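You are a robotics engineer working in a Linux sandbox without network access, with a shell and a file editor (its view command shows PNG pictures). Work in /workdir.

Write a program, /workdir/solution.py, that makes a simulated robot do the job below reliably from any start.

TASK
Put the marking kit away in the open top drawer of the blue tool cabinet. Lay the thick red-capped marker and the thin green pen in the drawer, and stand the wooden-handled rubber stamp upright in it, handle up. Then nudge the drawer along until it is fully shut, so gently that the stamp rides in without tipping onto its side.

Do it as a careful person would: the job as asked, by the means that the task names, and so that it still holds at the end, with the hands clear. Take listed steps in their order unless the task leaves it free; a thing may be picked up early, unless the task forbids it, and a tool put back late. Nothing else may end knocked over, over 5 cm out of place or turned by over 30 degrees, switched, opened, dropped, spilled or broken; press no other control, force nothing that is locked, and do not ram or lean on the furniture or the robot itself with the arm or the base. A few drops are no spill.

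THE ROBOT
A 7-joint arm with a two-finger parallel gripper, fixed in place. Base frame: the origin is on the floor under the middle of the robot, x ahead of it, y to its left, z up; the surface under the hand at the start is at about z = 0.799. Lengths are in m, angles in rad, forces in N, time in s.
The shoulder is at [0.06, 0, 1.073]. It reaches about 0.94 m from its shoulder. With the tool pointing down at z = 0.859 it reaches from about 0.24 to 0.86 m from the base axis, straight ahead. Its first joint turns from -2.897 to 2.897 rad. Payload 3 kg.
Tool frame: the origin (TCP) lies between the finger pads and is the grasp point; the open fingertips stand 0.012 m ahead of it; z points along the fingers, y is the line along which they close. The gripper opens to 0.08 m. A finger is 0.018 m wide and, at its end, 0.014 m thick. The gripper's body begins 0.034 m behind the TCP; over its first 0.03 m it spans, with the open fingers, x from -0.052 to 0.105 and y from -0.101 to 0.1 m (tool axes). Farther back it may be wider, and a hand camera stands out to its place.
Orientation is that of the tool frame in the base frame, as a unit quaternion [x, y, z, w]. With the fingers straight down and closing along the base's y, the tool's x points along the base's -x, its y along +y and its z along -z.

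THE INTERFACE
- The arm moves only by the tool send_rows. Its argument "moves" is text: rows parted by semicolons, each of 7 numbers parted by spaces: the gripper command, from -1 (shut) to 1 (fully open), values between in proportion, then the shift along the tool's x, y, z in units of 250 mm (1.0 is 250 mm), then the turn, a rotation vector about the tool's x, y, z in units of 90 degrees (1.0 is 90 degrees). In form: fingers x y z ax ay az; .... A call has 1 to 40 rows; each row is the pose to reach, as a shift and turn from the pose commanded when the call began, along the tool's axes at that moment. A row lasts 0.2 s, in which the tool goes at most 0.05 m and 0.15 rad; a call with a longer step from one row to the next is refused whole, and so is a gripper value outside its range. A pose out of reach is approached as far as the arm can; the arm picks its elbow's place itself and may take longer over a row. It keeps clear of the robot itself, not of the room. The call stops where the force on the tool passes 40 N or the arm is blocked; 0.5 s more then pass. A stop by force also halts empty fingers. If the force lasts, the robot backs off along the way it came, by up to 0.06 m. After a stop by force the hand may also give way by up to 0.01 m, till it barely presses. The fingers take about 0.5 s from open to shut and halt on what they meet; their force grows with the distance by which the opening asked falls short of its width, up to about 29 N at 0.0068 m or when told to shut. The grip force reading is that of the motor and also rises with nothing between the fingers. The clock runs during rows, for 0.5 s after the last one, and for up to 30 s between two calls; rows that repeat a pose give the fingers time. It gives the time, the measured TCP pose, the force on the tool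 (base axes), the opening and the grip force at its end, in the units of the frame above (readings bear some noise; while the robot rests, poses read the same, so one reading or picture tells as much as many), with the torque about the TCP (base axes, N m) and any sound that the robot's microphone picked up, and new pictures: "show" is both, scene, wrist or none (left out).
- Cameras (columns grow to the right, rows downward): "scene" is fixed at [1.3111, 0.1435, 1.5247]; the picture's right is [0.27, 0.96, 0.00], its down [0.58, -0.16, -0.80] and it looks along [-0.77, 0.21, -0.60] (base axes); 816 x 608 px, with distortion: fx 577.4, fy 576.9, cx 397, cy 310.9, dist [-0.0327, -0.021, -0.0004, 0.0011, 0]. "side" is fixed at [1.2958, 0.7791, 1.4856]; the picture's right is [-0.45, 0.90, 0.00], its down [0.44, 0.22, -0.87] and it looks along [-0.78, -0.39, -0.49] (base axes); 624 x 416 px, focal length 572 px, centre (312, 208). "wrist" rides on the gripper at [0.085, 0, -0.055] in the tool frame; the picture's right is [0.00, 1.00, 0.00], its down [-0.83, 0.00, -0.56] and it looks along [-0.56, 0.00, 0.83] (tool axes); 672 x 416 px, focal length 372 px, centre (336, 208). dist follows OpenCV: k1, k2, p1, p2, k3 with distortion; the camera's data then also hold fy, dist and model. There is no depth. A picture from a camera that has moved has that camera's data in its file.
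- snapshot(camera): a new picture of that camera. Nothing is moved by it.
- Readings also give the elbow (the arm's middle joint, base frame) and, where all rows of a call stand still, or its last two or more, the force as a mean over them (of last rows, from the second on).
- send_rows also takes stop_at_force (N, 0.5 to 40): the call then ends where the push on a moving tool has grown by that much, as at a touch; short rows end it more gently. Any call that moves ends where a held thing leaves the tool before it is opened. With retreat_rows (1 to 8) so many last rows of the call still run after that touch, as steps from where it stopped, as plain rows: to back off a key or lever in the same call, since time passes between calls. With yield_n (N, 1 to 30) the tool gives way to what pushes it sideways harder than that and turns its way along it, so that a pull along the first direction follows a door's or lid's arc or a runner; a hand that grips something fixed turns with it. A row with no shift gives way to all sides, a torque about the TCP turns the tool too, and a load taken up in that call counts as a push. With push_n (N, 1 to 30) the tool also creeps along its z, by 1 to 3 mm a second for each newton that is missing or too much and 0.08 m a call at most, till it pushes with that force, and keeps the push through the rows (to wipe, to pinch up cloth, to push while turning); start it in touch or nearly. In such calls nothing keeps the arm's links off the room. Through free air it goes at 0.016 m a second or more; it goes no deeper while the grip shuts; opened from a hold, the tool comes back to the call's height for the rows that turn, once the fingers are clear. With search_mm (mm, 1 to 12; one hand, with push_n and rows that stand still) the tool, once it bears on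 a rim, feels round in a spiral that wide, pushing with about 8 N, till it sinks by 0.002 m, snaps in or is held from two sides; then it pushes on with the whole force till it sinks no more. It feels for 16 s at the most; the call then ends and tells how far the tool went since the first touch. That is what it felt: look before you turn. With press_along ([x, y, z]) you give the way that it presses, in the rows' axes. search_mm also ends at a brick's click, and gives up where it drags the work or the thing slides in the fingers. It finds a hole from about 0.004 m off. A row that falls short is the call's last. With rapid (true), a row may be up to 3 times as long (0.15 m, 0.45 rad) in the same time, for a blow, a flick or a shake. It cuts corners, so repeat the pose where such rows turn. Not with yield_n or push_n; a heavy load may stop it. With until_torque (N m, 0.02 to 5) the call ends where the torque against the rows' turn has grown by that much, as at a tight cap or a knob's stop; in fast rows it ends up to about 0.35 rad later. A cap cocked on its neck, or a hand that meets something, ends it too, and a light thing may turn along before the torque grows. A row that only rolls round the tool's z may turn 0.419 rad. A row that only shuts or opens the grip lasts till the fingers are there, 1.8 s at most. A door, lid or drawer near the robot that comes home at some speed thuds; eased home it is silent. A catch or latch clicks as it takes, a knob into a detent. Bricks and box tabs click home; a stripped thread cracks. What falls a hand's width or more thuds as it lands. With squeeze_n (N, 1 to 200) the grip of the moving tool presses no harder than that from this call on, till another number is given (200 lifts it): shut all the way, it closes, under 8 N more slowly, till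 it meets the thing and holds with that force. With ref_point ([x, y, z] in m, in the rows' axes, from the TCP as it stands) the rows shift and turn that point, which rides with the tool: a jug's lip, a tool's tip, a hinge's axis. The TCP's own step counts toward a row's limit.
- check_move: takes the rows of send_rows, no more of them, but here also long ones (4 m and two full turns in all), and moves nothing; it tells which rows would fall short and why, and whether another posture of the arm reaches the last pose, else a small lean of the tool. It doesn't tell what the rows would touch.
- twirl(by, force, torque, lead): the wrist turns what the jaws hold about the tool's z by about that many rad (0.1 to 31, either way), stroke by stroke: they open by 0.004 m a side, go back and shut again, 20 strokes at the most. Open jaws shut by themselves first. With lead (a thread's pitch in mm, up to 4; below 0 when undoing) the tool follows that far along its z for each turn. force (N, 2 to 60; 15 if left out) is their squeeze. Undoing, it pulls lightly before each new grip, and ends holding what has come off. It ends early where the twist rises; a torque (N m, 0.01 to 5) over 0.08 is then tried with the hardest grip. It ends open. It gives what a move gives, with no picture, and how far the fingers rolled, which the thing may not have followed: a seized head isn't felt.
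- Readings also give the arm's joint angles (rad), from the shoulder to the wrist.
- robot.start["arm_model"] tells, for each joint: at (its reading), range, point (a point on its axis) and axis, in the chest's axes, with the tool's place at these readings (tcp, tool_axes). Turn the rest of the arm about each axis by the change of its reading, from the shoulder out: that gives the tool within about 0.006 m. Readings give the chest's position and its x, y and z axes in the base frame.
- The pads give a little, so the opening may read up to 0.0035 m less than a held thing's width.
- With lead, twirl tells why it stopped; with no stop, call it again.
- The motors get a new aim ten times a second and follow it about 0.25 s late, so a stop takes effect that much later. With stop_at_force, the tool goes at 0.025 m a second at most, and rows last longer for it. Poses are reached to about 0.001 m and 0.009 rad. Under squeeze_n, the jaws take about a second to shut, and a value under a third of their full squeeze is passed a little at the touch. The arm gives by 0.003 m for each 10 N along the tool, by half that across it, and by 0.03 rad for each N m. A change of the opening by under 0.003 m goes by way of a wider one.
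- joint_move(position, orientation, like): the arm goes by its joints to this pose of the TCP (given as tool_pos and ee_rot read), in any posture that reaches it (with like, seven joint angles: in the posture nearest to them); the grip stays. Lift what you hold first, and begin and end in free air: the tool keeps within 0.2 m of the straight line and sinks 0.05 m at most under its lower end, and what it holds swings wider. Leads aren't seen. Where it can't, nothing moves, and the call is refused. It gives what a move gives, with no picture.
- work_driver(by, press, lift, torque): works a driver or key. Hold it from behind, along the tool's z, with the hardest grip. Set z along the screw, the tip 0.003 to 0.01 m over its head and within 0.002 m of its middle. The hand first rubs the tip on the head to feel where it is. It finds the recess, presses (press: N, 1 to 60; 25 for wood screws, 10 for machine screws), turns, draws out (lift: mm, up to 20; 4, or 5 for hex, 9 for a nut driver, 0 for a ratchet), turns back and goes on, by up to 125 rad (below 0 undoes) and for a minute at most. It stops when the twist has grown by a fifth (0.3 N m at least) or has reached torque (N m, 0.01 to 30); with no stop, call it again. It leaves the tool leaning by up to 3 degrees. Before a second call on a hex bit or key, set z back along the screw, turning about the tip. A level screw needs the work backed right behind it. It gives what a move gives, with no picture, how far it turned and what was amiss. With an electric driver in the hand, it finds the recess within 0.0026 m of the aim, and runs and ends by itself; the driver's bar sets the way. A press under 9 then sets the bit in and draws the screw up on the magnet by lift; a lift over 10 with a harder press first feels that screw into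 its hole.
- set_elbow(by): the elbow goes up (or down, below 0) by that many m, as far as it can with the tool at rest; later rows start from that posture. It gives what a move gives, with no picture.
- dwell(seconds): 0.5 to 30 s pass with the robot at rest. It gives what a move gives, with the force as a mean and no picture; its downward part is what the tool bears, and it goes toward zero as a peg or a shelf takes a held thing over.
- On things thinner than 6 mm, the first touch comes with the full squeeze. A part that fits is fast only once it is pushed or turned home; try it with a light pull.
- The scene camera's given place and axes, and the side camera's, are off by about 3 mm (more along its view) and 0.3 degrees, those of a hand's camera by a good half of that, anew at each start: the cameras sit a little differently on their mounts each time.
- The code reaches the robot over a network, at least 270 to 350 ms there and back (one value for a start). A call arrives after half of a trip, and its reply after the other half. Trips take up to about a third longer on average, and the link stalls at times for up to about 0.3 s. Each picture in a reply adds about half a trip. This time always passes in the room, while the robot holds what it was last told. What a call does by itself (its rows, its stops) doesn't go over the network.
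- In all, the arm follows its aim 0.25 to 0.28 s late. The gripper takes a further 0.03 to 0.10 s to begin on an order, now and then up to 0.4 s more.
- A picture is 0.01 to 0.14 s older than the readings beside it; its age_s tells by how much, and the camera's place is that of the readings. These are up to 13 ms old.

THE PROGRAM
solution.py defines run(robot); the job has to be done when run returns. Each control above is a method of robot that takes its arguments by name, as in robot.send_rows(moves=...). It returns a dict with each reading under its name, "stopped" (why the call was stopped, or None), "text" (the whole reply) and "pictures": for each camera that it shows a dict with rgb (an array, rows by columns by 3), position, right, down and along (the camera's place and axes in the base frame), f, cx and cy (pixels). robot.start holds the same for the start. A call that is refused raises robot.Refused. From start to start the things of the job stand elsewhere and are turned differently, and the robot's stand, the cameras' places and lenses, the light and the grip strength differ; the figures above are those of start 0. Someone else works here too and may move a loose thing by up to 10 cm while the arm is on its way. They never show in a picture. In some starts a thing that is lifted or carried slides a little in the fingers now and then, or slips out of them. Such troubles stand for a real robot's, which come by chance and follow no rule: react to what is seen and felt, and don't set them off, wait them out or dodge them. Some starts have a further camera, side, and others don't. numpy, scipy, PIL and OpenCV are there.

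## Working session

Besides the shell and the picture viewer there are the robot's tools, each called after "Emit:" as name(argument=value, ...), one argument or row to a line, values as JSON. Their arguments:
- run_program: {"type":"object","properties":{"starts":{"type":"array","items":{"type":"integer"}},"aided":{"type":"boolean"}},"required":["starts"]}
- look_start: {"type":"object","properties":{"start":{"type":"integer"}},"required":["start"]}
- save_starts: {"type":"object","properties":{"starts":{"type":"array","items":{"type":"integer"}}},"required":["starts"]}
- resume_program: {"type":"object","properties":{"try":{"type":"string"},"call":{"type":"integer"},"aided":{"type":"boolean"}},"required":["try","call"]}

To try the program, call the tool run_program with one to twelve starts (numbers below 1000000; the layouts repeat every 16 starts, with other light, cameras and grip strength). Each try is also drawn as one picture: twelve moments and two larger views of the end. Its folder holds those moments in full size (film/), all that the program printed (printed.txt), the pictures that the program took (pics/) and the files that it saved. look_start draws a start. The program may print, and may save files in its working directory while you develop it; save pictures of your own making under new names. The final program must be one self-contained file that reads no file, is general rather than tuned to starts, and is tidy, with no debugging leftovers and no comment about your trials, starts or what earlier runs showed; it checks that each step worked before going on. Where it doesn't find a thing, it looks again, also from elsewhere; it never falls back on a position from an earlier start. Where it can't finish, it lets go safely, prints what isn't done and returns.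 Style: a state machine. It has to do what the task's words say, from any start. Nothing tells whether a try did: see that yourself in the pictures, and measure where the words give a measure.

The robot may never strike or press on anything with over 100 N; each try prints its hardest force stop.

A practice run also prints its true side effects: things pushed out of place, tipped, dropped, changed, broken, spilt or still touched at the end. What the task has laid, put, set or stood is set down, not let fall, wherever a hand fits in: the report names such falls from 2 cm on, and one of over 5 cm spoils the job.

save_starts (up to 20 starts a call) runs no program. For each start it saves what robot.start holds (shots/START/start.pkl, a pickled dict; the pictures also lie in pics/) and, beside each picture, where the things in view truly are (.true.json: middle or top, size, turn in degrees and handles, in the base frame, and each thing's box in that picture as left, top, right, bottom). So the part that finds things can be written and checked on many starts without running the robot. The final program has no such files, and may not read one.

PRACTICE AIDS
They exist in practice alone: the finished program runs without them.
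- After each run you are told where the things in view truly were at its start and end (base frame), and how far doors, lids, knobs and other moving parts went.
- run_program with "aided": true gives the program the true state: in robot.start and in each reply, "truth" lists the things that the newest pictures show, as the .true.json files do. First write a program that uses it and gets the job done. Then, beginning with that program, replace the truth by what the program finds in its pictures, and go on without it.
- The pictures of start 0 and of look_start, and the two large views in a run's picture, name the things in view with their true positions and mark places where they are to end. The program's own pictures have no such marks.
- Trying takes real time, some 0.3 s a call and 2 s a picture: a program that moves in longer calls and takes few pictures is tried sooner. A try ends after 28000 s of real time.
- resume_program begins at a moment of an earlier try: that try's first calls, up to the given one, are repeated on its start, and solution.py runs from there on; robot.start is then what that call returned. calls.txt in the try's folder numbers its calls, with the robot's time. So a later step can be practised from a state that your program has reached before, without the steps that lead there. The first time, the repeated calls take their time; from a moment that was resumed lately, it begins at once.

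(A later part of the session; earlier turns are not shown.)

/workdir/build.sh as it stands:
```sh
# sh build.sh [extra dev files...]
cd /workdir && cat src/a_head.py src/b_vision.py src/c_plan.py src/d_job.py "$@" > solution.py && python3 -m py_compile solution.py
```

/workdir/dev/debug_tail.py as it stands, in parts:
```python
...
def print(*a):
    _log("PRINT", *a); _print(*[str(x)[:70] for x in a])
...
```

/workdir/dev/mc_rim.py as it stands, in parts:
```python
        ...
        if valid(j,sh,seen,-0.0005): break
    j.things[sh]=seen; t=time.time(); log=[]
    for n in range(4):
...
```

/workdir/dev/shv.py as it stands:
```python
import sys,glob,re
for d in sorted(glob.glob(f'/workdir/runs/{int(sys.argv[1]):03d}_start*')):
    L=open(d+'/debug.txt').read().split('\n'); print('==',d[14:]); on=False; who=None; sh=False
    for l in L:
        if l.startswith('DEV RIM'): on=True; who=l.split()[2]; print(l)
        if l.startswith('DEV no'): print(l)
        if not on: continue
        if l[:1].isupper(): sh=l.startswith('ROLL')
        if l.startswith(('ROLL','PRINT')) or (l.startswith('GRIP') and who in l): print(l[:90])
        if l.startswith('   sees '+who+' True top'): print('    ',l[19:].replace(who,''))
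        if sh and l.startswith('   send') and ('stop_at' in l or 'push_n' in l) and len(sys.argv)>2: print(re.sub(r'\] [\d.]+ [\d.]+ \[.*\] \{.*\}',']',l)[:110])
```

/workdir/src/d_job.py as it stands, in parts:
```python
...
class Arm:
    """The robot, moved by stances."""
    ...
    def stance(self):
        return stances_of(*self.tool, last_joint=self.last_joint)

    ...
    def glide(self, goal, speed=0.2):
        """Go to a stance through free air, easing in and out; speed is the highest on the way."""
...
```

```bash
cd /workdir && python3 dev/shv.py 28 v | sed -e 's/ \[0\.[0-9 ]* [01]\.[0-9 ]*\] err/ err/' | awk '/^     /{if(prev!="s")print; prev="s"; next} {prev=""; print}' | cut -c1-90; sed -e 's/    j.things\[sh\]=seen; t=/    j.things={sh:seen}; t=/' dev/mc_rim.py > dev/mc_rim2.py; for k in 100 108 110 111 126 127; do OMP_NUM_THREADS=1 python3 dev/mc_rim2.py $k 1 | head -1; done; sh build.sh; md5sum solution.py
```

```text
== 028_start1
== 028_start12
DEV RIM pen [-0.282  0.155]
     p 0 [0.5745 0.1878 0.965 ] -137 0.25 err 0mm tilt 54
ROLL #67 
     p 0 [0.576  0.1891 0.965 ] -137 0.16 err 1mm tilt 54
   send #73 200.4 10 [0.5746, 0.1891, 0.9919] [1.0, 0.4, 1.0] None
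   send #74 204.0 16 [0.5723, 0.1908, 0.9844] [0.0, -0.2, 0.3] stopped in row 13: the forc
   send #75 210.0 25 [0.5997, 0.1631, 0.9787] [-0.3, -0.7, 5.2] None
     p 0 [0.5874 0.173  0.965 ] -137 0.24 err 3mm tilt 179
GRIP #86 pen>drawer0
     p 0 [0.5877 0.174  0.965 ] -137 0.18 err 3mm tilt 179
PRINT Not done: the stamp is not put away; the drawer is not shut.
== 028_start7
DEV RIM marker [-0.138  0.058]
      top 0 [ 0.5052 -0.3623  0.969 ] -90 0.23 err 2mm tilt 54
ROLL #47 
      top 0 [ 0.5059 -0.3607  0.969 ] -89 0.13 err 2mm tilt 54
   send #53 133.7 10 [0.5031, -0.3622, 0.9997] [0.3, 0.1, -0.2] None
   send #54 137.2 15 [0.5017, -0.3626, 0.9915] [-0.1, -0.1, 0.4] stopped in row 14: the fo
   send #55 143.1 25 [0.5403, -0.3631, 0.9856] [0.3, 0.5, 3.3] None
      top 0 [ 0.5275 -0.3615  0.969 ] -89 0.24 err 1mm tilt 90
GRIP #67 marker>drawer0
      top 0 [ 0.5275 -0.3615  0.969 ] -89 0.24 err 1mm tilt 90
PRINT Not done: the pen is not put away; the stamp is not put away; the drawer is not shut
100 pen left -0.325 0.211 a-0.02 r0.62 roll(15) [19.55 -0.45  0.  ] grip pen 0.036 op 0.022 [-0.  0.] 5s
108 marker left -0.323 0.097 a-0.00 r0.56 roll(15) [19.55 -0.08  0.  ] grip marker -0.046 op 0.065 [-0.12  0.15] 5s
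110 pen left -0.319 0.273 a-0.01 r0.81 roll(3) [19.55 -0.21  0.  ] grip pen -0.000 op 0.022 [-0.   -0.15] 2s
111 marker front -0.022 0.032 a0.07 r0.79 NO ROLL 3s
126 marker front -0.228 0.019 a0.01 r0.63 roll(15) [-0.18 19.55  0.  ] grip marker -0.003 op 0.029 [-0.  0.] 4s
127 pen front -0.162 0.024 a-0.15 r0.74 NO ROLL 4s
ced6afcfa839c65c31b6eee77c7cfeef  solution.py
```

Emit:
run_program(
  starts=[734000,734001,734002,734003,734004,734005,734006,734007,734008,734009,734010,734011],
)

```text
start 734000: the program ran to its end; ended at 260 s after 112 calls; force stops 0; side effects: none; picture: runs/029_start734000/film.png
truly, at the start (base frame, m): marker pen middle [0.431, 0.718, 0.969], turned -65.0 degrees; top tool cabinet drawer inside top [0.55, 0.299, 0.799], turned 0.0 degrees; pen middle [0.275, 0.706, 0.965], turned -102.0 degrees; rubber stamp middle [0.434, 0.602, 0.999], turned -72.0 degrees; top tool cabinet drawer middle [0.55, 0.199, 0.841], slid to 0.36 (shut 0.0, open 0.375); lab beaker middle [0.73, 0.56, 1.007], turned 90.0 degrees
truly, at the end (base frame, m): marker pen middle [0.701, 0.66, 0.808], turned -90.0 degrees; pen middle [0.403, 0.685, 0.804], turned -89.0 degrees; rubber stamp middle [0.553, 0.629, 0.838], turned -89.0 degrees; top tool cabinet drawer middle [0.55, 0.559, 0.841], slid to -0.0 (shut 0.0, open 0.375); lab beaker middle [0.73, 0.56, 1.007], turned 90.0 degrees; polishing cloth middle [0.581, 0.67, 0.961]; measuring jug middle [0.76, 0.75, 1.032], turned 90.0 degrees; second tool cabinet drawer middle [0.55, 0.559, 0.694], slid to 0.0 (shut 0.0, open 0.375)
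truly, parts that move: top tool cabinet drawer slides from 0 (shut) to 375 (open) mm: 360 at the start, -0 to 360 on the way, -0 at the end; third tool cabinet drawer slides from 0 (shut) to 375 (open) mm: 0 at the start, 0 to 0 on the way, 0 at the end; second tool cabinet drawer slides from 0 (shut) to 375 (open) mm: 0 at the start, 0 to 0 on the way, 0 at the end
carry: the move was stopped in row 10: the held thing left the tool; the commanded pose is now the measured one
The kit is put away and the drawer is shut.

start 734001: the program ran to its end; ended at 399 s after 160 calls; force stops 0; side effects: none; picture: runs/029_start734001/film.png
truly, at the start (base frame, m): marker pen middle [0.809, -0.41, 0.969], turned 158.0 degrees; top tool cabinet drawer inside top [0.299, -0.55, 0.799], turned -90.0 degrees; pen middle [0.576, -0.382, 0.965], turned 109.0 degrees; rubber stamp middle [0.657, -0.442, 0.999], turned -119.0 degrees; top tool cabinet drawer middle [0.199, -0.55, 0.841], slid to 0.36 (shut 0.0, open 0.375)
truly, at the end (base frame, m): marker pen middle [0.622, -0.698, 0.808], turned 179.0 degrees; pen middle [0.683, -0.396, 0.804], turned 180.0 degrees; rubber stamp middle [0.686, -0.454, 0.838], turned -15.0 degrees; top tool cabinet drawer middle [0.559, -0.55, 0.841], slid to -0.0 (shut 0.0, open 0.375); polishing cloth middle [0.67, -0.581, 0.961]; lab beaker middle [0.592, -0.78, 1.007], turned 0.0 degrees; measuring jug middle [0.75, -0.76, 1.032], turned 0.0 degrees; second tool cabinet drawer middle [0.559, -0.55, 0.694], slid to 0.0 (shut 0.0, open 0.375)
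truly, parts that move: top tool cabinet drawer slides from 0 (shut) to 375 (open) mm: 360 at the start, -0 to 360 on the way, -0 at the end; third tool cabinet drawer slides from 0 (shut) to 375 (open) mm: 0 at the start, 0 to 0 on the way, 0 at the end; second tool cabinet drawer slides from 0 (shut) to 375 (open) mm: 0 at the start, 0 to 0 on the way, 0 at the end
carry: the move was stopped in row 17: the held thing left the tool; the commanded pose is now the measured one
carry: the move was stopped in row 12: the held thing left the tool; the commanded pose is now the measured one
The kit is put away and the drawer is shut.

start 734002: the program ran to its end; ended at 326 s after 139 calls; force stops 0; side effects: none; picture: runs/029_start734002/film.png
truly, at the start (base frame, m): marker pen middle [0.292, 0.614, 0.969], turned -105.0 degrees; top tool cabinet drawer inside top [0.4, 0.349, 0.799], turned 0.0 degrees; pen middle [0.093, 0.627, 0.965], turned -84.0 degrees; rubber stamp middle [0.29, 0.846, 0.999], turned -91.0 degrees; top tool cabinet drawer middle [0.4, 0.249, 0.841], slid to 0.36 (shut 0.0, open 0.375)
truly, at the end (base frame, m): marker pen middle [0.551, 0.677, 0.808], turned -90.0 degrees; pen middle [0.249, 0.762, 0.804], turned -90.0 degrees; rubber stamp middle [0.402, 0.705, 0.838], turned -74.0 degrees; top tool cabinet drawer middle [0.4, 0.609, 0.841], slid to -0.0 (shut 0.0, open 0.375); polishing cloth middle [0.43, 0.72, 0.961]; lab beaker middle [0.63, 0.654, 1.007], turned 90.0 degrees; measuring jug middle [0.61, 0.8, 1.032], turned 90.0 degrees; second tool cabinet drawer middle [0.4, 0.609, 0.694], slid to 0.0 (shut 0.0, open 0.375)
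truly, parts that move: top tool cabinet drawer slides from 0 (shut) to 375 (open) mm: 360 at the start, -0 to 360 on the way, -0 at the end; second tool cabinet drawer slides from 0 (shut) to 375 (open) mm: 0 at the start, 0 to 0 on the way, 0 at the end; third tool cabinet drawer slides from 0 (shut) to 375 (open) mm: 0 at the start, 0 to 0 on the way, 0 at the end
grip: the marker is not where it was
carry: the move was stopped in row 11: the held thing left the tool; the commanded pose is now the measured one
The kit is put away and the drawer is shut.

start 734003: the program ran to its end; ended at 261 s after 111 calls; force stops 0; side effects: none; picture: runs/029_start734003/film.png
truly, at the start (base frame, m): marker pen middle [0.407, 0.686, 0.969], turned -11.0 degrees; top tool cabinet drawer inside top [0.55, 0.399, 0.799], turned 0.0 degrees; pen middle [0.28, 0.619, 0.965], turned 96.0 degrees; rubber stamp middle [0.273, 0.718, 0.999], turned 180.0 degrees; top tool cabinet drawer middle [0.55, 0.299, 0.841], slid to 0.36 (shut 0.0, open 0.375)
truly, at the end (base frame, m): marker pen middle [0.4, 0.725, 0.808], turned -90.0 degrees; pen middle [0.703, 0.724, 0.804], turned 90.0 degrees; rubber stamp middle [0.552, 0.727, 0.838], turned 89.0 degrees; top tool cabinet drawer middle [0.55, 0.659, 0.841], slid to -0.0 (shut 0.0, open 0.375); lab beaker middle [0.726, 0.661, 1.007], turned 90.0 degrees; polishing cloth middle [0.58, 0.77, 0.961]; measuring jug middle [0.76, 0.85, 1.032], turned 90.0 degrees; second tool cabinet drawer middle [0.55, 0.659, 0.694], slid to 0.0 (shut 0.0, open 0.375)
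truly, parts that move: top tool cabinet drawer slides from 0 (shut) to 375 (open) mm: 360 at the start, -0 to 360 on the way, -0 at the end; second tool cabinet drawer slides from 0 (shut) to 375 (open) mm: 0 at the start, 0 to 0 on the way, 0 at the end; third tool cabinet drawer slides from 0 (shut) to 375 (open) mm: 0 at the start, 0 to 0 on the way, 0 at the end
carry: the move was stopped in row 2: the held thing left the tool; the commanded pose is now the measured one
The kit is put away and the drawer is shut.

start 734004: the program ran to its end; ended at 297 s after 124 calls; force stops 0; side effects: none; picture: runs/029_start734004/film.png
truly, at the start (base frame, m): marker pen middle [0.745, 0.213, 0.969], turned -119.0 degrees; top tool cabinet drawer inside top [0.53, -0.178, 0.799], turned -45.0 degrees; pen middle [0.624, 0.152, 0.965], turned -67.0 degrees; rubber stamp middle [0.537, 0.239, 0.999], turned 56.0 degrees; top tool cabinet drawer middle [0.459, -0.248, 0.841], slid to 0.36 (shut 0.0, open 0.375)
truly, at the end (base frame, m): marker pen middle [0.865, -0.055, 0.808], turned -135.0 degrees; pen middle [0.8, 0.006, 0.803], turned -135.0 degrees; top tool cabinet drawer middle [0.713, 0.006, 0.841], slid to -0.0 (shut 0.0, open 0.375); polishing cloth middle [0.813, 0.063, 0.961]; lab beaker middle [0.903, -0.129, 1.007], turned 45.0 degrees; measuring jug middle [0.997, -0.007, 1.032], turned 45.0 degrees; second tool cabinet drawer middle [0.713, 0.006, 0.694], slid to 0.0 (shut 0.0, open 0.375)
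truly, parts that move: top tool cabinet drawer slides from 0 (shut) to 375 (open) mm: 360 at the start, -0 to 360 on the way, -0 at the end; second tool cabinet drawer slides from 0 (shut) to 375 (open) mm: 0 at the start, 0 to 0 on the way, 0 at the end; third tool cabinet drawer slides from 0 (shut) to 375 (open) mm: 0 at the start, 0 to 0 on the way, 0 at the end
grip: the pen is not where it was
The kit is put away and the drawer is shut.

start 734005: the program ran to its end; ended at 275 s after 113 calls; force stops 0; side effects: none; picture: runs/029_start734005/film.png
truly, at the start (base frame, m): marker pen middle [0.784, 0.445, 0.969], turned 36.0 degrees; top tool cabinet drawer inside top [0.636, 0.141, 0.799], turned -45.0 degrees; pen middle [0.69, 0.563, 0.965], turned -117.0 degrees; rubber stamp middle [0.692, 0.386, 0.999], turned -35.0 degrees; top tool cabinet drawer middle [0.565, 0.07, 0.841], slid to 0.36 (shut 0.0, open 0.375)
truly, at the end (base frame, m): marker pen middle [0.765, 0.481, 0.808], turned -135.0 degrees; pen middle [0.969, 0.261, 0.803], turned -135.0 degrees; rubber stamp middle [0.87, 0.374, 0.838], turned 45.0 degrees; top tool cabinet drawer middle [0.82, 0.324, 0.841], slid to -0.0 (shut 0.0, open 0.375); polishing cloth middle [0.92, 0.381, 0.961]; lab beaker middle [1.025, 0.121, 1.007], turned 45.0 degrees; measuring jug middle [1.103, 0.311, 1.032], turned 45.0 degrees; second tool cabinet drawer middle [0.82, 0.324, 0.694], slid to 0.0 (shut 0.0, open 0.375)
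truly, parts that move: top tool cabinet drawer slides from 0 (shut) to 375 (open) mm: 360 at the start, -0 to 360 on the way, -0 at the end; second tool cabinet drawer slides from 0 (shut) to 375 (open) mm: 0 at the start, 0 to 0 on the way, 0 at the end
carry: the move was stopped in row 12: the held thing left the tool; the commanded pose is now the measured one
The kit is put away and the drawer is shut.

start 734006: the program ran to its end; ended at 292 s after 118 calls; force stops 0; side effects: none; picture: runs/029_start734006/film.png
truly, at the start (base frame, m): marker pen middle [0.197, 0.64, 0.969], turned -72.0 degrees; top tool cabinet drawer inside top [0.45, 0.399, 0.799], turned 0.0 degrees; pen middle [0.177, 0.814, 0.965], turned -92.0 degrees; rubber stamp middle [0.238, 0.871, 0.999], turned -177.0 degrees; top tool cabinet drawer middle [0.45, 0.299, 0.841], slid to 0.36 (shut 0.0, open 0.375); parts bin middle [-0.38, 0.74, 1.293], turned 0.0 degrees
truly, at the end (base frame, m): marker pen middle [0.599, 0.721, 0.809], turned -90.0 degrees; pen middle [0.274, 0.727, 0.804], turned 60.0 degrees; rubber stamp middle [0.45, 0.725, 0.838], turned 90.0 degrees; top tool cabinet drawer middle [0.45, 0.659, 0.841], slid to -0.0 (shut 0.0, open 0.375); lab beaker middle [0.618, 0.66, 1.007], turned 90.0 degrees; polishing cloth middle [0.481, 0.77, 0.961]; measuring jug middle [0.66, 0.85, 1.032], turned 90.0 degrees; second tool cabinet drawer middle [0.45, 0.659, 0.694], slid to 0.0 (shut 0.0, open 0.375)
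truly, parts that move: top tool cabinet drawer slides from 0 (shut) to 375 (open) mm: 360 at the start, -0 to 360 on the way, -0 at the end; second tool cabinet drawer slides from 0 (shut) to 375 (open) mm: 0 at the start, 0 to 0 on the way, 0 at the end; third tool cabinet drawer slides from 0 (shut) to 375 (open) mm: 0 at the start, 0 to 0 on the way, 0 at the end
grip: the marker is not where it was
The kit is put away and the drawer is shut.

start 734007: the program ran to its end; ended at 233 s after 90 calls; force stops 0; side effects: none; picture: runs/029_start734007/film.png
truly, at the start (base frame, m): marker pen middle [0.778, -0.269, 0.969], turned -76.0 degrees; top tool cabinet drawer inside top [0.349, -0.5, 0.799], turned -90.0 degrees; pen middle [0.584, -0.237, 0.965], turned -2.0 degrees; rubber stamp middle [0.898, -0.222, 0.999], turned -109.0 degrees; top tool cabinet drawer middle [0.249, -0.5, 0.841], slid to 0.36 (shut 0.0, open 0.375)
truly, at the end (base frame, m): marker pen middle [0.648, -0.65, 0.808], turned -120.0 degrees; pen middle [0.736, -0.354, 0.804], turned 0.0 degrees; rubber stamp middle [0.675, -0.504, 0.838], turned 1.0 degrees; top tool cabinet drawer middle [0.609, -0.5, 0.841], slid to -0.0 (shut 0.0, open 0.375); polishing cloth middle [0.72, -0.531, 0.961]; lab beaker middle [0.64, -0.73, 1.007], turned 0.0 degrees; measuring jug middle [0.8, -0.71, 1.032], turned 0.0 degrees; second tool cabinet drawer middle [0.609, -0.5, 0.694], slid to 0.0 (shut 0.0, open 0.375)
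truly, parts that move: top tool cabinet drawer slides from 0 (shut) to 375 (open) mm: 360 at the start, -0 to 360 on the way, -0 at the end; second tool cabinet drawer slides from 0 (shut) to 375 (open) mm: 0 at the start, 0 to 0 on the way, 0 at the end; third tool cabinet drawer slides from 0 (shut) to 375 (open) mm: 0 at the start, 0 to 0 on the way, 0 at the end
The kit is put away and the drawer is shut.

start 734008: the program ran to its end; ended at 565 s after 260 calls; force stops 0; side effects: none; picture: runs/029_start734008/film.png
truly, at the start (base frame, m): marker pen middle [0.346, 0.604, 0.969], turned -163.0 degrees; top tool cabinet drawer inside top [0.5, 0.249, 0.799], turned 0.0 degrees; pen middle [0.252, 0.551, 0.965], turned 94.0 degrees; rubber stamp middle [0.323, 0.785, 0.999], turned -2.0 degrees; top tool cabinet drawer middle [0.5, 0.149, 0.841], slid to 0.36 (shut 0.0, open 0.375); parts bin middle [-0.33, 0.59, 1.293], turned 0.0 degrees
truly, at the end (base frame, m): marker pen middle [0.687, 0.578, 0.807], turned -90.0 degrees; pen middle [0.352, 0.606, 0.803], turned 91.0 degrees; rubber stamp middle [0.501, 0.578, 0.838], turned -90.0 degrees; top tool cabinet drawer middle [0.5, 0.509, 0.841], slid to -0.0 (shut 0.0, open 0.375); lab beaker middle [0.73, 0.536, 1.007], turned 90.0 degrees; polishing cloth middle [0.53, 0.62, 0.961]; second tool cabinet drawer middle [0.5, 0.509, 0.694], slid to 0.0 (shut 0.0, open 0.375)
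truly, parts that move: top tool cabinet drawer slides from 0 (shut) to 375 (open) mm: 360 at the start, -0 to 360 on the way, -0 at the end; third tool cabinet drawer slides from 0 (shut) to 375 (open) mm: 0 at the start, 0 to 0 on the way, 0 at the end; second tool cabinet drawer slides from 0 (shut) to 375 (open) mm: 0 at the start, 0 to 0 on the way, 0 at the end
carry: the move was stopped in row 10: the held thing left the tool; the commanded pose is now the measured one
carry: the move was stopped in row 9: the held thing left the tool; the commanded pose is now the measured one
carry: the move was stopped in row 25: the held thing left the tool; the commanded pose is now the measured one
grip: the move was stopped in row 5: the held thing left the tool; the commanded pose is now the measured one
set_down: the stamp is no longer in the fingers
The kit is put away and the drawer is shut.

start 734009: the program ran to its end; ended at 254 s after 92 calls; force stops 0; side effects: none; picture: runs/029_start734009/film.png
truly, at the start (base frame, m): marker pen middle [0.284, 0.753, 0.969], turned -84.0 degrees; top tool cabinet drawer inside top [0.4, 0.349, 0.799], turned 0.0 degrees; pen middle [0.334, 0.518, 0.965], turned -165.0 degrees; rubber stamp middle [0.247, 0.894, 0.999], turned -36.0 degrees; top tool cabinet drawer middle [0.4, 0.249, 0.841], slid to 0.36 (shut 0.0, open 0.375); polishing cloth middle [0.43, 0.72, 0.961]
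truly, at the end (base frame, m): marker pen middle [0.548, 0.741, 0.808], turned -90.0 degrees; pen middle [0.25, 0.708, 0.804], turned -105.0 degrees; rubber stamp middle [0.401, 0.677, 0.838], turned 90.0 degrees; top tool cabinet drawer middle [0.4, 0.609, 0.841], slid to -0.0 (shut 0.0, open 0.375); polishing cloth middle [0.43, 0.72, 0.961]; lab beaker middle [0.691, 0.61, 1.007], turned 90.0 degrees; measuring jug middle [0.61, 0.8, 1.032], turned 90.0 degrees; second tool cabinet drawer middle [0.4, 0.609, 0.694], slid to 0.0 (shut 0.0, open 0.375)
truly, parts that move: top tool cabinet drawer slides from 0 (shut) to 375 (open) mm: 360 at the start, -0 to 360 on the way, -0 at the end; second tool cabinet drawer slides from 0 (shut) to 375 (open) mm: 0 at the start, 0 to 0 on the way, 0 at the end; third tool cabinet drawer slides from 0 (shut) to 375 (open) mm: 0 at the start, 0 to 0 on the way, 0 at the end
The kit is put away and the drawer is shut.

start 734010: the program ran to its end; ended at 327 s after 136 calls; force stops 0; side effects: none; picture: runs/029_start734010/film.png
truly, at the start (base frame, m): marker pen middle [0.52, 0.566, 0.969], turned 2.0 degrees; top tool cabinet drawer inside top [0.65, 0.199, 0.799], turned 0.0 degrees; pen middle [0.38, 0.434, 0.965], turned -125.0 degrees; rubber stamp middle [0.494, 0.711, 0.999], turned -149.0 degrees; top tool cabinet drawer middle [0.65, 0.099, 0.841], slid to 0.36 (shut 0.0, open 0.375)
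truly, at the end (base frame, m): marker pen middle [0.805, 0.524, 0.808], turned 90.0 degrees; pen middle [0.501, 0.583, 0.804], turned -90.0 degrees; rubber stamp middle [0.445, 0.527, 0.838], turned -90.0 degrees; top tool cabinet drawer middle [0.65, 0.459, 0.841], slid to -0.0 (shut 0.0, open 0.375); polishing cloth middle [0.681, 0.57, 0.961]; lab beaker middle [0.926, 0.46, 1.007], turned 90.0 degrees; measuring jug middle [0.86, 0.65, 1.032], turned 90.0 degrees; second tool cabinet drawer middle [0.65, 0.459, 0.694], slid to 0.0 (shut 0.0, open 0.375)
truly, parts that move: top tool cabinet drawer slides from 0 (shut) to 375 (open) mm: 360 at the start, -0 to 360 on the way, -0 at the end; second tool cabinet drawer slides from 0 (shut) to 375 (open) mm: 0 at the start, 0 to 0 on the way, 0 at the end; third tool cabinet drawer slides from 0 (shut) to 375 (open) mm: 0 at the start, 0 to 0 on the way, 0 at the end
carry: the stamp is no longer in the fingers
The kit is put away and the drawer is shut.

start 734011: the program ran to its end; ended at 249 s after 106 calls; force stops 0; side effects: none; picture: runs/029_start734011/film.png
truly, at the start (base frame, m): marker pen middle [0.629, 0.385, 0.969], turned 57.0 degrees; top tool cabinet drawer inside top [0.636, 0.07, 0.799], turned -45.0 degrees; pen middle [0.624, 0.467, 0.965], turned 59.0 degrees; rubber stamp middle [0.816, 0.402, 0.999], turned 143.0 degrees; top tool cabinet drawer middle [0.565, -0.001, 0.841], slid to 0.36 (shut 0.0, open 0.375)
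truly, at the end (base frame, m): marker pen middle [0.974, 0.197, 0.807], turned 45.0 degrees; pen middle [0.828, 0.473, 0.804], turned 44.0 degrees; rubber stamp middle [0.864, 0.307, 0.838], turned -135.0 degrees; top tool cabinet drawer middle [0.819, 0.254, 0.841], slid to -0.0 (shut 0.0, open 0.375); lab beaker middle [0.953, 0.122, 1.007], turned 45.0 degrees; polishing cloth middle [0.919, 0.311, 0.961]; measuring jug middle [1.103, 0.24, 1.032], turned 45.0 degrees; second tool cabinet drawer middle [0.819, 0.254, 0.694], slid to 0.0 (shut 0.0, open 0.375)
truly, parts that move: top tool cabinet drawer slides from 0 (shut) to 375 (open) mm: 360 at the start, -0 to 360 on the way, -0 at the end; second tool cabinet drawer slides from 0 (shut) to 375 (open) mm: 0 at the start, 0 to 0 on the way, 0 at the end
grip: the marker is not where it was
The kit is put away and the drawer is shut.
```

```bash
cd /workdir && mkdir -p src_v8 && cp src/*.py src_v8/ && cp solution.py final_candidate2.txt; ls runs/029_start734004/film | tr '\n' ' '; ls runs/029_start734004/pics/*wrist.png | tail -4
```

```text
00_0s.png 01_24s.png 02_39s.png 03_67s.png 04_81s.png 05_96s.png 06_114s.png 07_134s.png 08_161s.png 09_204s.png 10_242s.png 11_297s.png runs/029_start734004/pics/120_wrist.png
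runs/029_start734004/pics/125_wrist.png
runs/029_start734004/pics/140_wrist.png
runs/029_start734004/pics/153_wrist.png
```

View /workdir/runs/029_start734004/film.png

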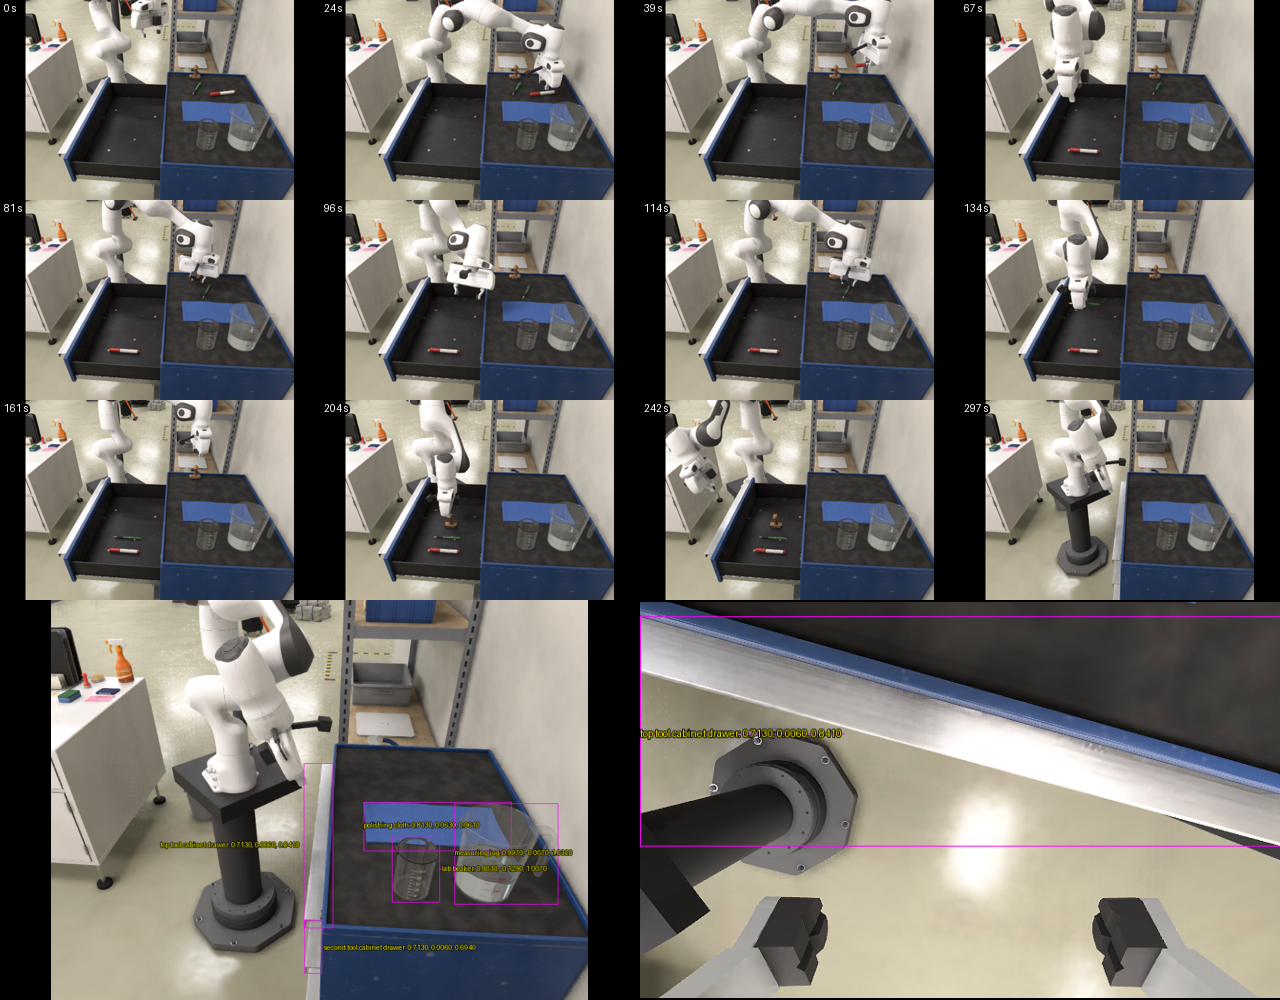

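```bash
cd /workdir && cat > dev/tail_truth.py <<'E'


def run(robot):
    arm = Arm(robot)
    arm.glide(np.array([*arm.stance[:2], 1.2, *arm.stance[3:]]))
    for place in ([0.6, 0.05, 1.2], [0.6, 0.2, 1.2]):
        arm.glide(np.array([*place, arm.stance[3], 0, 0]))
        for cam in ("wrist", "scene"):
            print([(t["name"], t["centre"], t.get("tilt")) for t in robot.snapshot(camera=cam).get("truth") or [] if "stamp" in t["name"]])
E
sh build.sh dev/tail_truth.py; tail -3 runs/029_start734004/calls.txt
```

```text
122 294.4 s send_rows
123 296.7 s send_rows
124 296.9 s snapshot
```

Emit:
resume_program(
  try="029_start734004",
  call=124,
  aided=true,
)

```text
start 734004: the program ran to its end; ended at 299 s after 7 calls; force stops 0; side effects: none; picture: runs/030_start734004/film.png
truly, at the start (base frame, m): marker pen middle [0.745, 0.213, 0.969], turned -119.0 degrees; top tool cabinet drawer inside top [0.53, -0.178, 0.799], turned -45.0 degrees; pen middle [0.624, 0.152, 0.965], turned -67.0 degrees; rubber stamp middle [0.537, 0.239, 0.999], turned 56.0 degrees; top tool cabinet drawer middle [0.459, -0.248, 0.841], slid to 0.36 (shut 0.0, open 0.375)
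truly, at the end (base frame, m): marker pen middle [0.865, -0.055, 0.808], turned -135.0 degrees; pen middle [0.801, 0.006, 0.804], turned -135.0 degrees; rubber stamp middle [0.738, 0.071, 0.838], turned 45.0 degrees; top tool cabinet drawer middle [0.713, 0.006, 0.841], slid to -0.0 (shut 0.0, open 0.375); polishing cloth middle [0.813, 0.063, 0.961]
truly, parts that move: top tool cabinet drawer slides from 0 (shut) to 375 (open) mm: 360 at the start, -0 to 360 on the way, -0 at the end; second tool cabinet drawer slides from 0 (shut) to 375 (open) mm: 0 at the start, 0 to 0 on the way, 0 at the end; third tool cabinet drawer slides from 0 (shut) to 375 (open) mm: 0 at the start, 0 to 0 on the way, 0 at the end
[('rubber stamp', [0.738, 0.071, 0.838], 0)]
[('rubber stamp', [0.738, 0.071, 0.838], 0)]
[('rubber stamp', [0.738, 0.071, 0.838], 0)]
[('rubber stamp', [0.738, 0.071, 0.838], 0)]
```

```bash
cd /workdir && sh build.sh && md5sum solution.py final_candidate2.txt && grep -c "DEV\|open(" solution.py; python3 -m pyflakes solution.py 2>&1 | head -5
```

```text
ced6afcfa839c65c31b6eee77c7cfeef  solution.py
ced6afcfa839c65c31b6eee77c7cfeef  final_candidate2.txt
0
python3.13: No module named pyflakes
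```

Emit:
run_program(
  starts=[734012,734013,734014,734015,856009,856014,856015,856017,856018,856023,856030,856041],
)

```text
start 734012: the program ran to its end; ended at 237 s after 90 calls; force stops 0; side effects: none; picture: runs/031_start734012/film.png
truly, at the start (base frame, m): marker pen middle [0.771, 0.073, 0.969], turned -121.0 degrees; top tool cabinet drawer inside top [0.6, -0.248, 0.799], turned -45.0 degrees; pen middle [0.596, 0.081, 0.965], turned 159.0 degrees; rubber stamp middle [0.786, 0.34, 0.999], turned 103.0 degrees; top tool cabinet drawer middle [0.529, -0.319, 0.841], slid to 0.36 (shut 0.0, open 0.375)
truly, at the end (base frame, m): marker pen middle [0.94, -0.125, 0.808], turned -135.0 degrees; pen middle [0.768, 0.129, 0.804], turned -135.0 degrees; rubber stamp middle [0.833, -0.021, 0.838], turned -150.0 degrees; top tool cabinet drawer middle [0.784, -0.065, 0.841], slid to -0.0 (shut 0.0, open 0.375); polishing cloth middle [0.884, -0.008, 0.961]; lab beaker middle [0.982, -0.261, 1.007], turned 45.0 degrees; measuring jug middle [1.068, -0.078, 1.032], turned 45.0 degrees; second tool cabinet drawer middle [0.784, -0.065, 0.694], slid to 0.0 (shut 0.0, open 0.375)
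truly, parts that move: top tool cabinet drawer slides from 0 (shut) to 375 (open) mm: 360 at the start, -0 to 360 on the way, -0 at the end; second tool cabinet drawer slides from 0 (shut) to 375 (open) mm: 0 at the start, 0 to 0 on the way, 0 at the end; third tool cabinet drawer slides from 0 (shut) to 375 (open) mm: 0 at the start, 0 to 0 on the way, 0 at the end
The kit is put away and the drawer is shut.

start 734013: the program ran to its end; ended at 272 s after 111 calls; force stops 0; side effects: none; picture: runs/031_start734013/film.png
truly, at the start (base frame, m): marker pen middle [0.527, -0.429, 0.969], turned -158.0 degrees; top tool cabinet drawer inside top [0.299, -0.55, 0.799], turned -90.0 degrees; pen middle [0.549, -0.315, 0.965], turned 158.0 degrees; rubber stamp middle [0.852, -0.258, 0.999], turned -38.0 degrees; top tool cabinet drawer middle [0.199, -0.55, 0.841], slid to 0.36 (shut 0.0, open 0.375)
truly, at the end (base frame, m): marker pen middle [0.628, -0.7, 0.808], turned 180.0 degrees; rubber stamp middle [0.63, -0.553, 0.838], turned -1.0 degrees; top tool cabinet drawer middle [0.559, -0.55, 0.841], slid to -0.0 (shut 0.0, open 0.375); polishing cloth middle [0.67, -0.581, 0.961]; lab beaker middle [0.56, -0.844, 1.007], turned 0.0 degrees; measuring jug middle [0.75, -0.76, 1.032], turned 0.0 degrees; second tool cabinet drawer middle [0.559, -0.55, 0.694], slid to 0.0 (shut 0.0, open 0.375)
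truly, parts that move: top tool cabinet drawer slides from 0 (shut) to 375 (open) mm: 360 at the start, -0 to 360 on the way, -0 at the end; second tool cabinet drawer slides from 0 (shut) to 375 (open) mm: 0 at the start, 0 to 0 on the way, 0 at the end; third tool cabinet drawer slides from 0 (shut) to 375 (open) mm: 0 at the start, 0 to 0 on the way, 0 at the end
carry: the move was stopped in row 14: the held thing left the tool; the commanded pose is now the measured one
The kit is put away and the drawer is shut.

start 734014: the program ran to its end; ended at 370 s after 175 calls; force stops 0; side effects: none; picture: runs/031_start734014/film.png
truly, at the start (base frame, m): marker pen middle [0.49, 0.796, 0.969], turned 76.0 degrees; top tool cabinet drawer inside top [0.6, 0.349, 0.799], turned 0.0 degrees; pen middle [0.465, 0.538, 0.965], turned -176.0 degrees; rubber stamp middle [0.412, 0.718, 0.999], turned 13.0 degrees; top tool cabinet drawer middle [0.6, 0.249, 0.841], slid to 0.36 (shut 0.0, open 0.375)
truly, at the end (base frame, m): marker pen middle [0.752, 0.761, 0.807], turned 90.0 degrees; pen middle [0.451, 0.734, 0.803], turned -91.0 degrees; rubber stamp middle [0.6, 0.675, 0.838], turned 91.0 degrees; top tool cabinet drawer middle [0.6, 0.609, 0.841], slid to -0.0 (shut 0.0, open 0.375); polishing cloth middle [0.631, 0.72, 0.961]; lab beaker middle [0.803, 0.61, 1.007], turned 90.0 degrees; measuring jug middle [0.81, 0.8, 1.032], turned 90.0 degrees; second tool cabinet drawer middle [0.6, 0.609, 0.694], slid to 0.0 (shut 0.0, open 0.375)
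truly, parts that move: top tool cabinet drawer slides from 0 (shut) to 375 (open) mm: 360 at the start, -0 to 360 on the way, -0 at the end; second tool cabinet drawer slides from 0 (shut) to 375 (open) mm: 0 at the start, 0 to 0 on the way, 0 at the end; third tool cabinet drawer slides from 0 (shut) to 375 (open) mm: 0 at the start, 0 to 0 on the way, 0 at the end
carry: the move was stopped in row 14: the held thing left the tool; the commanded pose is now the measured one
carry: the move was stopped in row 7: the held thing left the tool; the commanded pose is now the measured one
carry: the move was stopped in row 2: the held thing left the tool; the commanded pose is now the measured one
carry: the move was stopped in row 26: the held thing left the tool; the commanded pose is now the measured one
The kit is put away and the drawer is shut.

start 734015: the program ran to its end; ended at 535 s after 247 calls; force stops 0; side effects: none; picture: runs/031_start734015/film.png
truly, at the start (base frame, m): marker pen middle [0.234, 0.749, 0.969], turned 148.0 degrees; top tool cabinet drawer inside top [0.35, 0.549, 0.799], turned 0.0 degrees; pen middle [0.129, 0.78, 0.965], turned 90.0 degrees; rubber stamp middle [0.12, 0.898, 0.999], turned -126.0 degrees; top tool cabinet drawer middle [0.35, 0.449, 0.841], slid to 0.36 (shut 0.0, open 0.375)
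truly, at the end (base frame, m): marker pen middle [0.5, 0.879, 0.807], turned 90.0 degrees; pen middle [0.2, 0.938, 0.804], turned 90.0 degrees; rubber stamp middle [0.352, 0.88, 0.838], turned 90.0 degrees; top tool cabinet drawer middle [0.35, 0.809, 0.841], slid to -0.0 (shut 0.0, open 0.375); polishing cloth middle [0.38, 0.92, 0.961]; lab beaker middle [0.619, 0.81, 1.007], turned 90.0 degrees; measuring jug middle [0.56, 1.0, 1.032], turned 90.0 degrees; second tool cabinet drawer middle [0.35, 0.809, 0.694], slid to 0.0 (shut 0.0, open 0.375)
truly, parts that move: top tool cabinet drawer slides from 0 (shut) to 375 (open) mm: 360 at the start, -0 to 360 on the way, -0 at the end; second tool cabinet drawer slides from 0 (shut) to 375 (open) mm: 0 at the start, 0 to 0 on the way, 0 at the end; third tool cabinet drawer slides from 0 (shut) to 375 (open) mm: 0 at the start, 0 to 0 on the way, 0 at the end
carry: the move was stopped in row 19: the held thing left the tool; the commanded pose is now the measured one
grip: the move was stopped in row 5: the held thing left the tool; the commanded pose is now the measured one
carry: the move was stopped in row 11: the held thing left the tool; the commanded pose is now the measured one
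carry: the move was stopped in row 34: the held thing left the tool; the commanded pose is now the measured one
carry: the move was stopped in row 17: the held thing left the tool; the commanded pose is now the measured one
grip: the fingers did not close on the stamp
carry: the stamp is no longer in the fingers
The kit is put away and the drawer is shut.

start 856009: the program ran to its end; ended at 251 s after 91 calls; force stops 0; side effects: none; picture: runs/031_start856009/film.png
truly, at the start (base frame, m): marker pen middle [0.284, 0.753, 0.969], turned -84.0 degrees; top tool cabinet drawer inside top [0.4, 0.349, 0.799], turned 0.0 degrees; pen middle [0.334, 0.518, 0.965], turned -165.0 degrees; rubber stamp middle [0.247, 0.894, 0.999], turned -36.0 degrees; top tool cabinet drawer middle [0.4, 0.249, 0.841], slid to 0.36 (shut 0.0, open 0.375)
truly, at the end (base frame, m): marker pen middle [0.548, 0.739, 0.808], turned -90.0 degrees; pen middle [0.25, 0.651, 0.804], turned -104.0 degrees; rubber stamp middle [0.401, 0.678, 0.838], turned 89.0 degrees; top tool cabinet drawer middle [0.4, 0.609, 0.841], slid to -0.0 (shut 0.0, open 0.375); polishing cloth middle [0.431, 0.72, 0.961]; lab beaker middle [0.691, 0.61, 1.007], turned 90.0 degrees; measuring jug middle [0.61, 0.8, 1.032], turned 90.0 degrees; second tool cabinet drawer middle [0.4, 0.609, 0.694], slid to 0.0 (shut 0.0, open 0.375)
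truly, parts that move: top tool cabinet drawer slides from 0 (shut) to 375 (open) mm: 360 at the start, -0 to 360 on the way, -0 at the end; second tool cabinet drawer slides from 0 (shut) to 375 (open) mm: 0 at the start, 0 to 0 on the way, 0 at the end; third tool cabinet drawer slides from 0 (shut) to 375 (open) mm: 0 at the start, 0 to 0 on the way, 0 at the end
The kit is put away and the drawer is shut.

start 856014: the program ran to its end; ended at 504 s after 215 calls; force stops 0; side effects: none; picture: runs/031_start856014/film.png
truly, at the start (base frame, m): marker pen middle [0.49, 0.796, 0.969], turned 76.0 degrees; top tool cabinet drawer inside top [0.6, 0.349, 0.799], turned 0.0 degrees; pen middle [0.465, 0.538, 0.965], turned -176.0 degrees; rubber stamp middle [0.412, 0.718, 0.999], turned 13.0 degrees; top tool cabinet drawer middle [0.6, 0.249, 0.841], slid to 0.36 (shut 0.0, open 0.375)
truly, at the end (base frame, m): marker pen middle [0.75, 0.681, 0.809], turned 90.0 degrees; pen middle [0.45, 0.743, 0.803], turned -90.0 degrees; rubber stamp middle [0.387, 0.68, 0.838], turned 90.0 degrees; top tool cabinet drawer middle [0.6, 0.609, 0.841], slid to -0.0 (shut 0.0, open 0.375); polishing cloth middle [0.63, 0.72, 0.961]; lab beaker middle [0.803, 0.611, 1.007], turned 90.0 degrees; measuring jug middle [0.81, 0.8, 1.032], turned 90.0 degrees; second tool cabinet drawer middle [0.6, 0.609, 0.694], slid to 0.0 (shut 0.0, open 0.375)
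truly, parts that move: top tool cabinet drawer slides from 0 (shut) to 375 (open) mm: 360 at the start, -0 to 360 on the way, -0 at the end; second tool cabinet drawer slides from 0 (shut) to 375 (open) mm: 0 at the start, 0 to 0 on the way, 0 at the end
grip: the fingers did not close on the marker
carry: the move was stopped in row 12: the held thing left the tool; the commanded pose is now the measured one
carry: the move was stopped in row 11: the held thing left the tool; the commanded pose is now the measured one
carry: the move was stopped in row 5: the held thing left the tool; the commanded pose is now the measured one
The kit is put away and the drawer is shut.

start 856015: the program ran to its end; ended at 258 s after 108 calls; force stops 0; side effects: none; picture: runs/031_start856015/film.png
truly, at the start (base frame, m): marker pen middle [0.234, 0.749, 0.969], turned 148.0 degrees; top tool cabinet drawer inside top [0.35, 0.549, 0.799], turned 0.0 degrees; pen middle [0.129, 0.78, 0.965], turned 90.0 degrees; rubber stamp middle [0.12, 0.898, 0.999], turned -126.0 degrees; top tool cabinet drawer middle [0.35, 0.449, 0.841], slid to 0.36 (shut 0.0, open 0.375)
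truly, at the end (base frame, m): marker pen middle [0.504, 0.878, 0.808], turned 89.0 degrees; pen middle [0.203, 0.97, 0.803], turned 90.0 degrees; rubber stamp middle [0.353, 0.821, 0.838], turned 106.0 degrees; top tool cabinet drawer middle [0.35, 0.809, 0.841], slid to -0.0 (shut 0.0, open 0.375); polishing cloth middle [0.381, 0.92, 0.961]; lab beaker middle [0.619, 0.81, 1.007], turned 90.0 degrees; measuring jug middle [0.56, 1.0, 1.032], turned 90.0 degrees; second tool cabinet drawer middle [0.35, 0.809, 0.694], slid to 0.0 (shut 0.0, open 0.375)
truly, parts that move: top tool cabinet drawer slides from 0 (shut) to 375 (open) mm: 360 at the start, -0 to 360 on the way, -0 at the end; second tool cabinet drawer slides from 0 (shut) to 375 (open) mm: 0 at the start, 0 to 0 on the way, 0 at the end; third tool cabinet drawer slides from 0 (shut) to 375 (open) mm: 0 at the start, 0 to 0 on the way, 0 at the end
grip: the pen is not where it was
The kit is put away and the drawer is shut.

start 856017: the program ran to its end; ended at 236 s after 91 calls; force stops 0; side effects: none; picture: runs/031_start856017/film.png
truly, at the start (base frame, m): marker pen middle [0.809, -0.41, 0.969], turned 158.0 degrees; top tool cabinet drawer inside top [0.299, -0.55, 0.799], turned -90.0 degrees; pen middle [0.576, -0.382, 0.965], turned 109.0 degrees; rubber stamp middle [0.657, -0.442, 0.999], turned -119.0 degrees; top tool cabinet drawer middle [0.199, -0.55, 0.841], slid to 0.36 (shut 0.0, open 0.375)
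truly, at the end (base frame, m): marker pen middle [0.689, -0.701, 0.808], turned -180.0 degrees; pen middle [0.687, -0.399, 0.803], turned -180.0 degrees; rubber stamp middle [0.629, -0.552, 0.838], turned -180.0 degrees; top tool cabinet drawer middle [0.559, -0.55, 0.841], slid to -0.0 (shut 0.0, open 0.375); polishing cloth middle [0.67, -0.581, 0.961]; lab beaker middle [0.592, -0.78, 1.007], turned 0.0 degrees; measuring jug middle [0.75, -0.76, 1.032], turned 0.0 degrees; second tool cabinet drawer middle [0.559, -0.55, 0.694], slid to 0.0 (shut 0.0, open 0.375)
truly, parts that move: top tool cabinet drawer slides from 0 (shut) to 375 (open) mm: 360 at the start, -0 to 360 on the way, -0 at the end; second tool cabinet drawer slides from 0 (shut) to 375 (open) mm: 0 at the start, 0 to 0 on the way, 0 at the end; third tool cabinet drawer slides from 0 (shut) to 375 (open) mm: 0 at the start, 0 to 0 on the way, 0 at the end
The kit is put away and the drawer is shut.

start 856018: the program ran to its end; ended at 294 s after 122 calls; force stops 0; side effects: none; picture: runs/031_start856018/film.png
truly, at the start (base frame, m): marker pen middle [0.292, 0.614, 0.969], turned -105.0 degrees; top tool cabinet drawer inside top [0.4, 0.349, 0.799], turned 0.0 degrees; pen middle [0.093, 0.627, 0.965], turned -84.0 degrees; rubber stamp middle [0.29, 0.846, 0.999], turned -91.0 degrees; top tool cabinet drawer middle [0.4, 0.249, 0.841], slid to 0.36 (shut 0.0, open 0.375)
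truly, at the end (base frame, m): marker pen middle [0.552, 0.678, 0.808], turned -89.0 degrees; pen middle [0.251, 0.759, 0.804], turned -90.0 degrees; rubber stamp middle [0.403, 0.705, 0.838], turned -76.0 degrees; top tool cabinet drawer middle [0.4, 0.609, 0.841], slid to -0.0 (shut 0.0, open 0.375); polishing cloth middle [0.431, 0.72, 0.961]; lab beaker middle [0.63, 0.654, 1.007], turned 90.0 degrees; measuring jug middle [0.61, 0.8, 1.032], turned 90.0 degrees; second tool cabinet drawer middle [0.4, 0.609, 0.694], slid to 0.0 (shut 0.0, open 0.375)
truly, parts that move: top tool cabinet drawer slides from 0 (shut) to 375 (open) mm: 360 at the start, -0 to 360 on the way, -0 at the end; second tool cabinet drawer slides from 0 (shut) to 375 (open) mm: 0 at the start, 0 to 0 on the way, 0 at the end; third tool cabinet drawer slides from 0 (shut) to 375 (open) mm: 0 at the start, 0 to 0 on the way, 0 at the end
grip: the marker is not where it was
The kit is put away and the drawer is shut.

start 856023: the program ran to its end; ended at 430 s after 180 calls; force stops 0; side effects: none; picture: runs/031_start856023/film.png
truly, at the start (base frame, m): marker pen middle [0.778, -0.269, 0.969], turned -76.0 degrees; top tool cabinet drawer inside top [0.349, -0.5, 0.799], turned -90.0 degrees; pen middle [0.584, -0.237, 0.965], turned -2.0 degrees; rubber stamp middle [0.898, -0.222, 0.999], turned -109.0 degrees; top tool cabinet drawer middle [0.249, -0.5, 0.841], slid to 0.36 (shut 0.0, open 0.375)
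truly, at the end (base frame, m): marker pen middle [0.649, -0.65, 0.808], turned -120.0 degrees; pen middle [0.739, -0.355, 0.803], turned 0.0 degrees; rubber stamp middle [0.679, -0.29, 0.838], turned 0.0 degrees; top tool cabinet drawer middle [0.609, -0.5, 0.841], slid to -0.0 (shut 0.0, open 0.375); polishing cloth middle [0.72, -0.531, 0.961]; lab beaker middle [0.64, -0.73, 1.007], turned 0.0 degrees; measuring jug middle [0.8, -0.71, 1.032], turned 0.0 degrees; second tool cabinet drawer middle [0.609, -0.5, 0.694], slid to 0.0 (shut 0.0, open 0.375)
truly, parts that move: top tool cabinet drawer slides from 0 (shut) to 375 (open) mm: 360 at the start, -0 to 360 on the way, -0 at the end; second tool cabinet drawer slides from 0 (shut) to 375 (open) mm: 0 at the start, 0 to 0 on the way, 0 at the end; third tool cabinet drawer slides from 0 (shut) to 375 (open) mm: 0 at the start, 0 to 0 on the way, 0 at the end
carry: the move was stopped in row 16: the held thing left the tool; the commanded pose is now the measured one
carry: the move was stopped in row 4: the held thing left the tool; the commanded pose is now the measured one
set_down: the stamp is no longer in the fingers
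The kit is put away and the drawer is shut.

start 856030: the program ran to its end; ended at 269 s after 112 calls; force stops 0; side effects: none; picture: runs/031_start856030/film.png
truly, at the start (base frame, m): marker pen middle [0.49, 0.796, 0.969], turned 76.0 degrees; top tool cabinet drawer inside top [0.6, 0.349, 0.799], turned 0.0 degrees; pen middle [0.465, 0.538, 0.965], turned -176.0 degrees; rubber stamp middle [0.412, 0.718, 0.999], turned 13.0 degrees; top tool cabinet drawer middle [0.6, 0.249, 0.841], slid to 0.36 (shut 0.0, open 0.375)
truly, at the end (base frame, m): marker pen middle [0.755, 0.728, 0.807], turned 90.0 degrees; pen middle [0.45, 0.73, 0.804], turned -90.0 degrees; rubber stamp middle [0.596, 0.672, 0.838], turned 89.0 degrees; top tool cabinet drawer middle [0.6, 0.609, 0.841], slid to -0.0 (shut 0.0, open 0.375); lab beaker middle [0.803, 0.611, 1.007], turned 90.0 degrees; polishing cloth middle [0.63, 0.72, 0.961]; measuring jug middle [0.81, 0.8, 1.032], turned 90.0 degrees; second tool cabinet drawer middle [0.6, 0.609, 0.694], slid to 0.0 (shut 0.0, open 0.375)
truly, parts that move: top tool cabinet drawer slides from 0 (shut) to 375 (open) mm: 360 at the start, -0 to 360 on the way, -0 at the end; second tool cabinet drawer slides from 0 (shut) to 375 (open) mm: 0 at the start, 0 to 0 on the way, 0 at the end; third tool cabinet drawer slides from 0 (shut) to 375 (open) mm: 0 at the start, 0 to 0 on the way, 0 at the end
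The kit is put away and the drawer is shut.

start 856041: the program ran to its end; ended at 287 s after 114 calls; force stops 0; side effects: none; picture: runs/031_start856041/film.png
truly, at the start (base frame, m): marker pen middle [0.284, 0.753, 0.969], turned -84.0 degrees; top tool cabinet drawer inside top [0.4, 0.349, 0.799], turned 0.0 degrees; pen middle [0.334, 0.518, 0.965], turned -165.0 degrees; rubber stamp middle [0.247, 0.894, 0.999], turned -36.0 degrees; top tool cabinet drawer middle [0.4, 0.249, 0.841], slid to 0.36 (shut 0.0, open 0.375)
truly, at the end (base frame, m): marker pen middle [0.55, 0.678, 0.808], turned -89.0 degrees; pen middle [0.253, 0.648, 0.804], turned -104.0 degrees; rubber stamp middle [0.401, 0.675, 0.838], turned 90.0 degrees; top tool cabinet drawer middle [0.4, 0.609, 0.841], slid to -0.0 (shut 0.0, open 0.375); polishing cloth middle [0.431, 0.72, 0.961]; lab beaker middle [0.691, 0.61, 1.007], turned 90.0 degrees; measuring jug middle [0.61, 0.8, 1.032], turned 90.0 degrees; second tool cabinet drawer middle [0.4, 0.609, 0.694], slid to 0.0 (shut 0.0, open 0.375)
truly, parts that move: top tool cabinet drawer slides from 0 (shut) to 375 (open) mm: 360 at the start, -0 to 360 on the way, -0 at the end; second tool cabinet drawer slides from 0 (shut) to 375 (open) mm: 0 at the start, 0 to 0 on the way, 0 at the end; third tool cabinet drawer slides from 0 (shut) to 375 (open) mm: 0 at the start, 0 to 0 on the way, 0 at the end
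carry: the move was stopped in row 26: the held thing left the tool; the commanded pose is now the measured one
The kit is put away and the drawer is shut.
```

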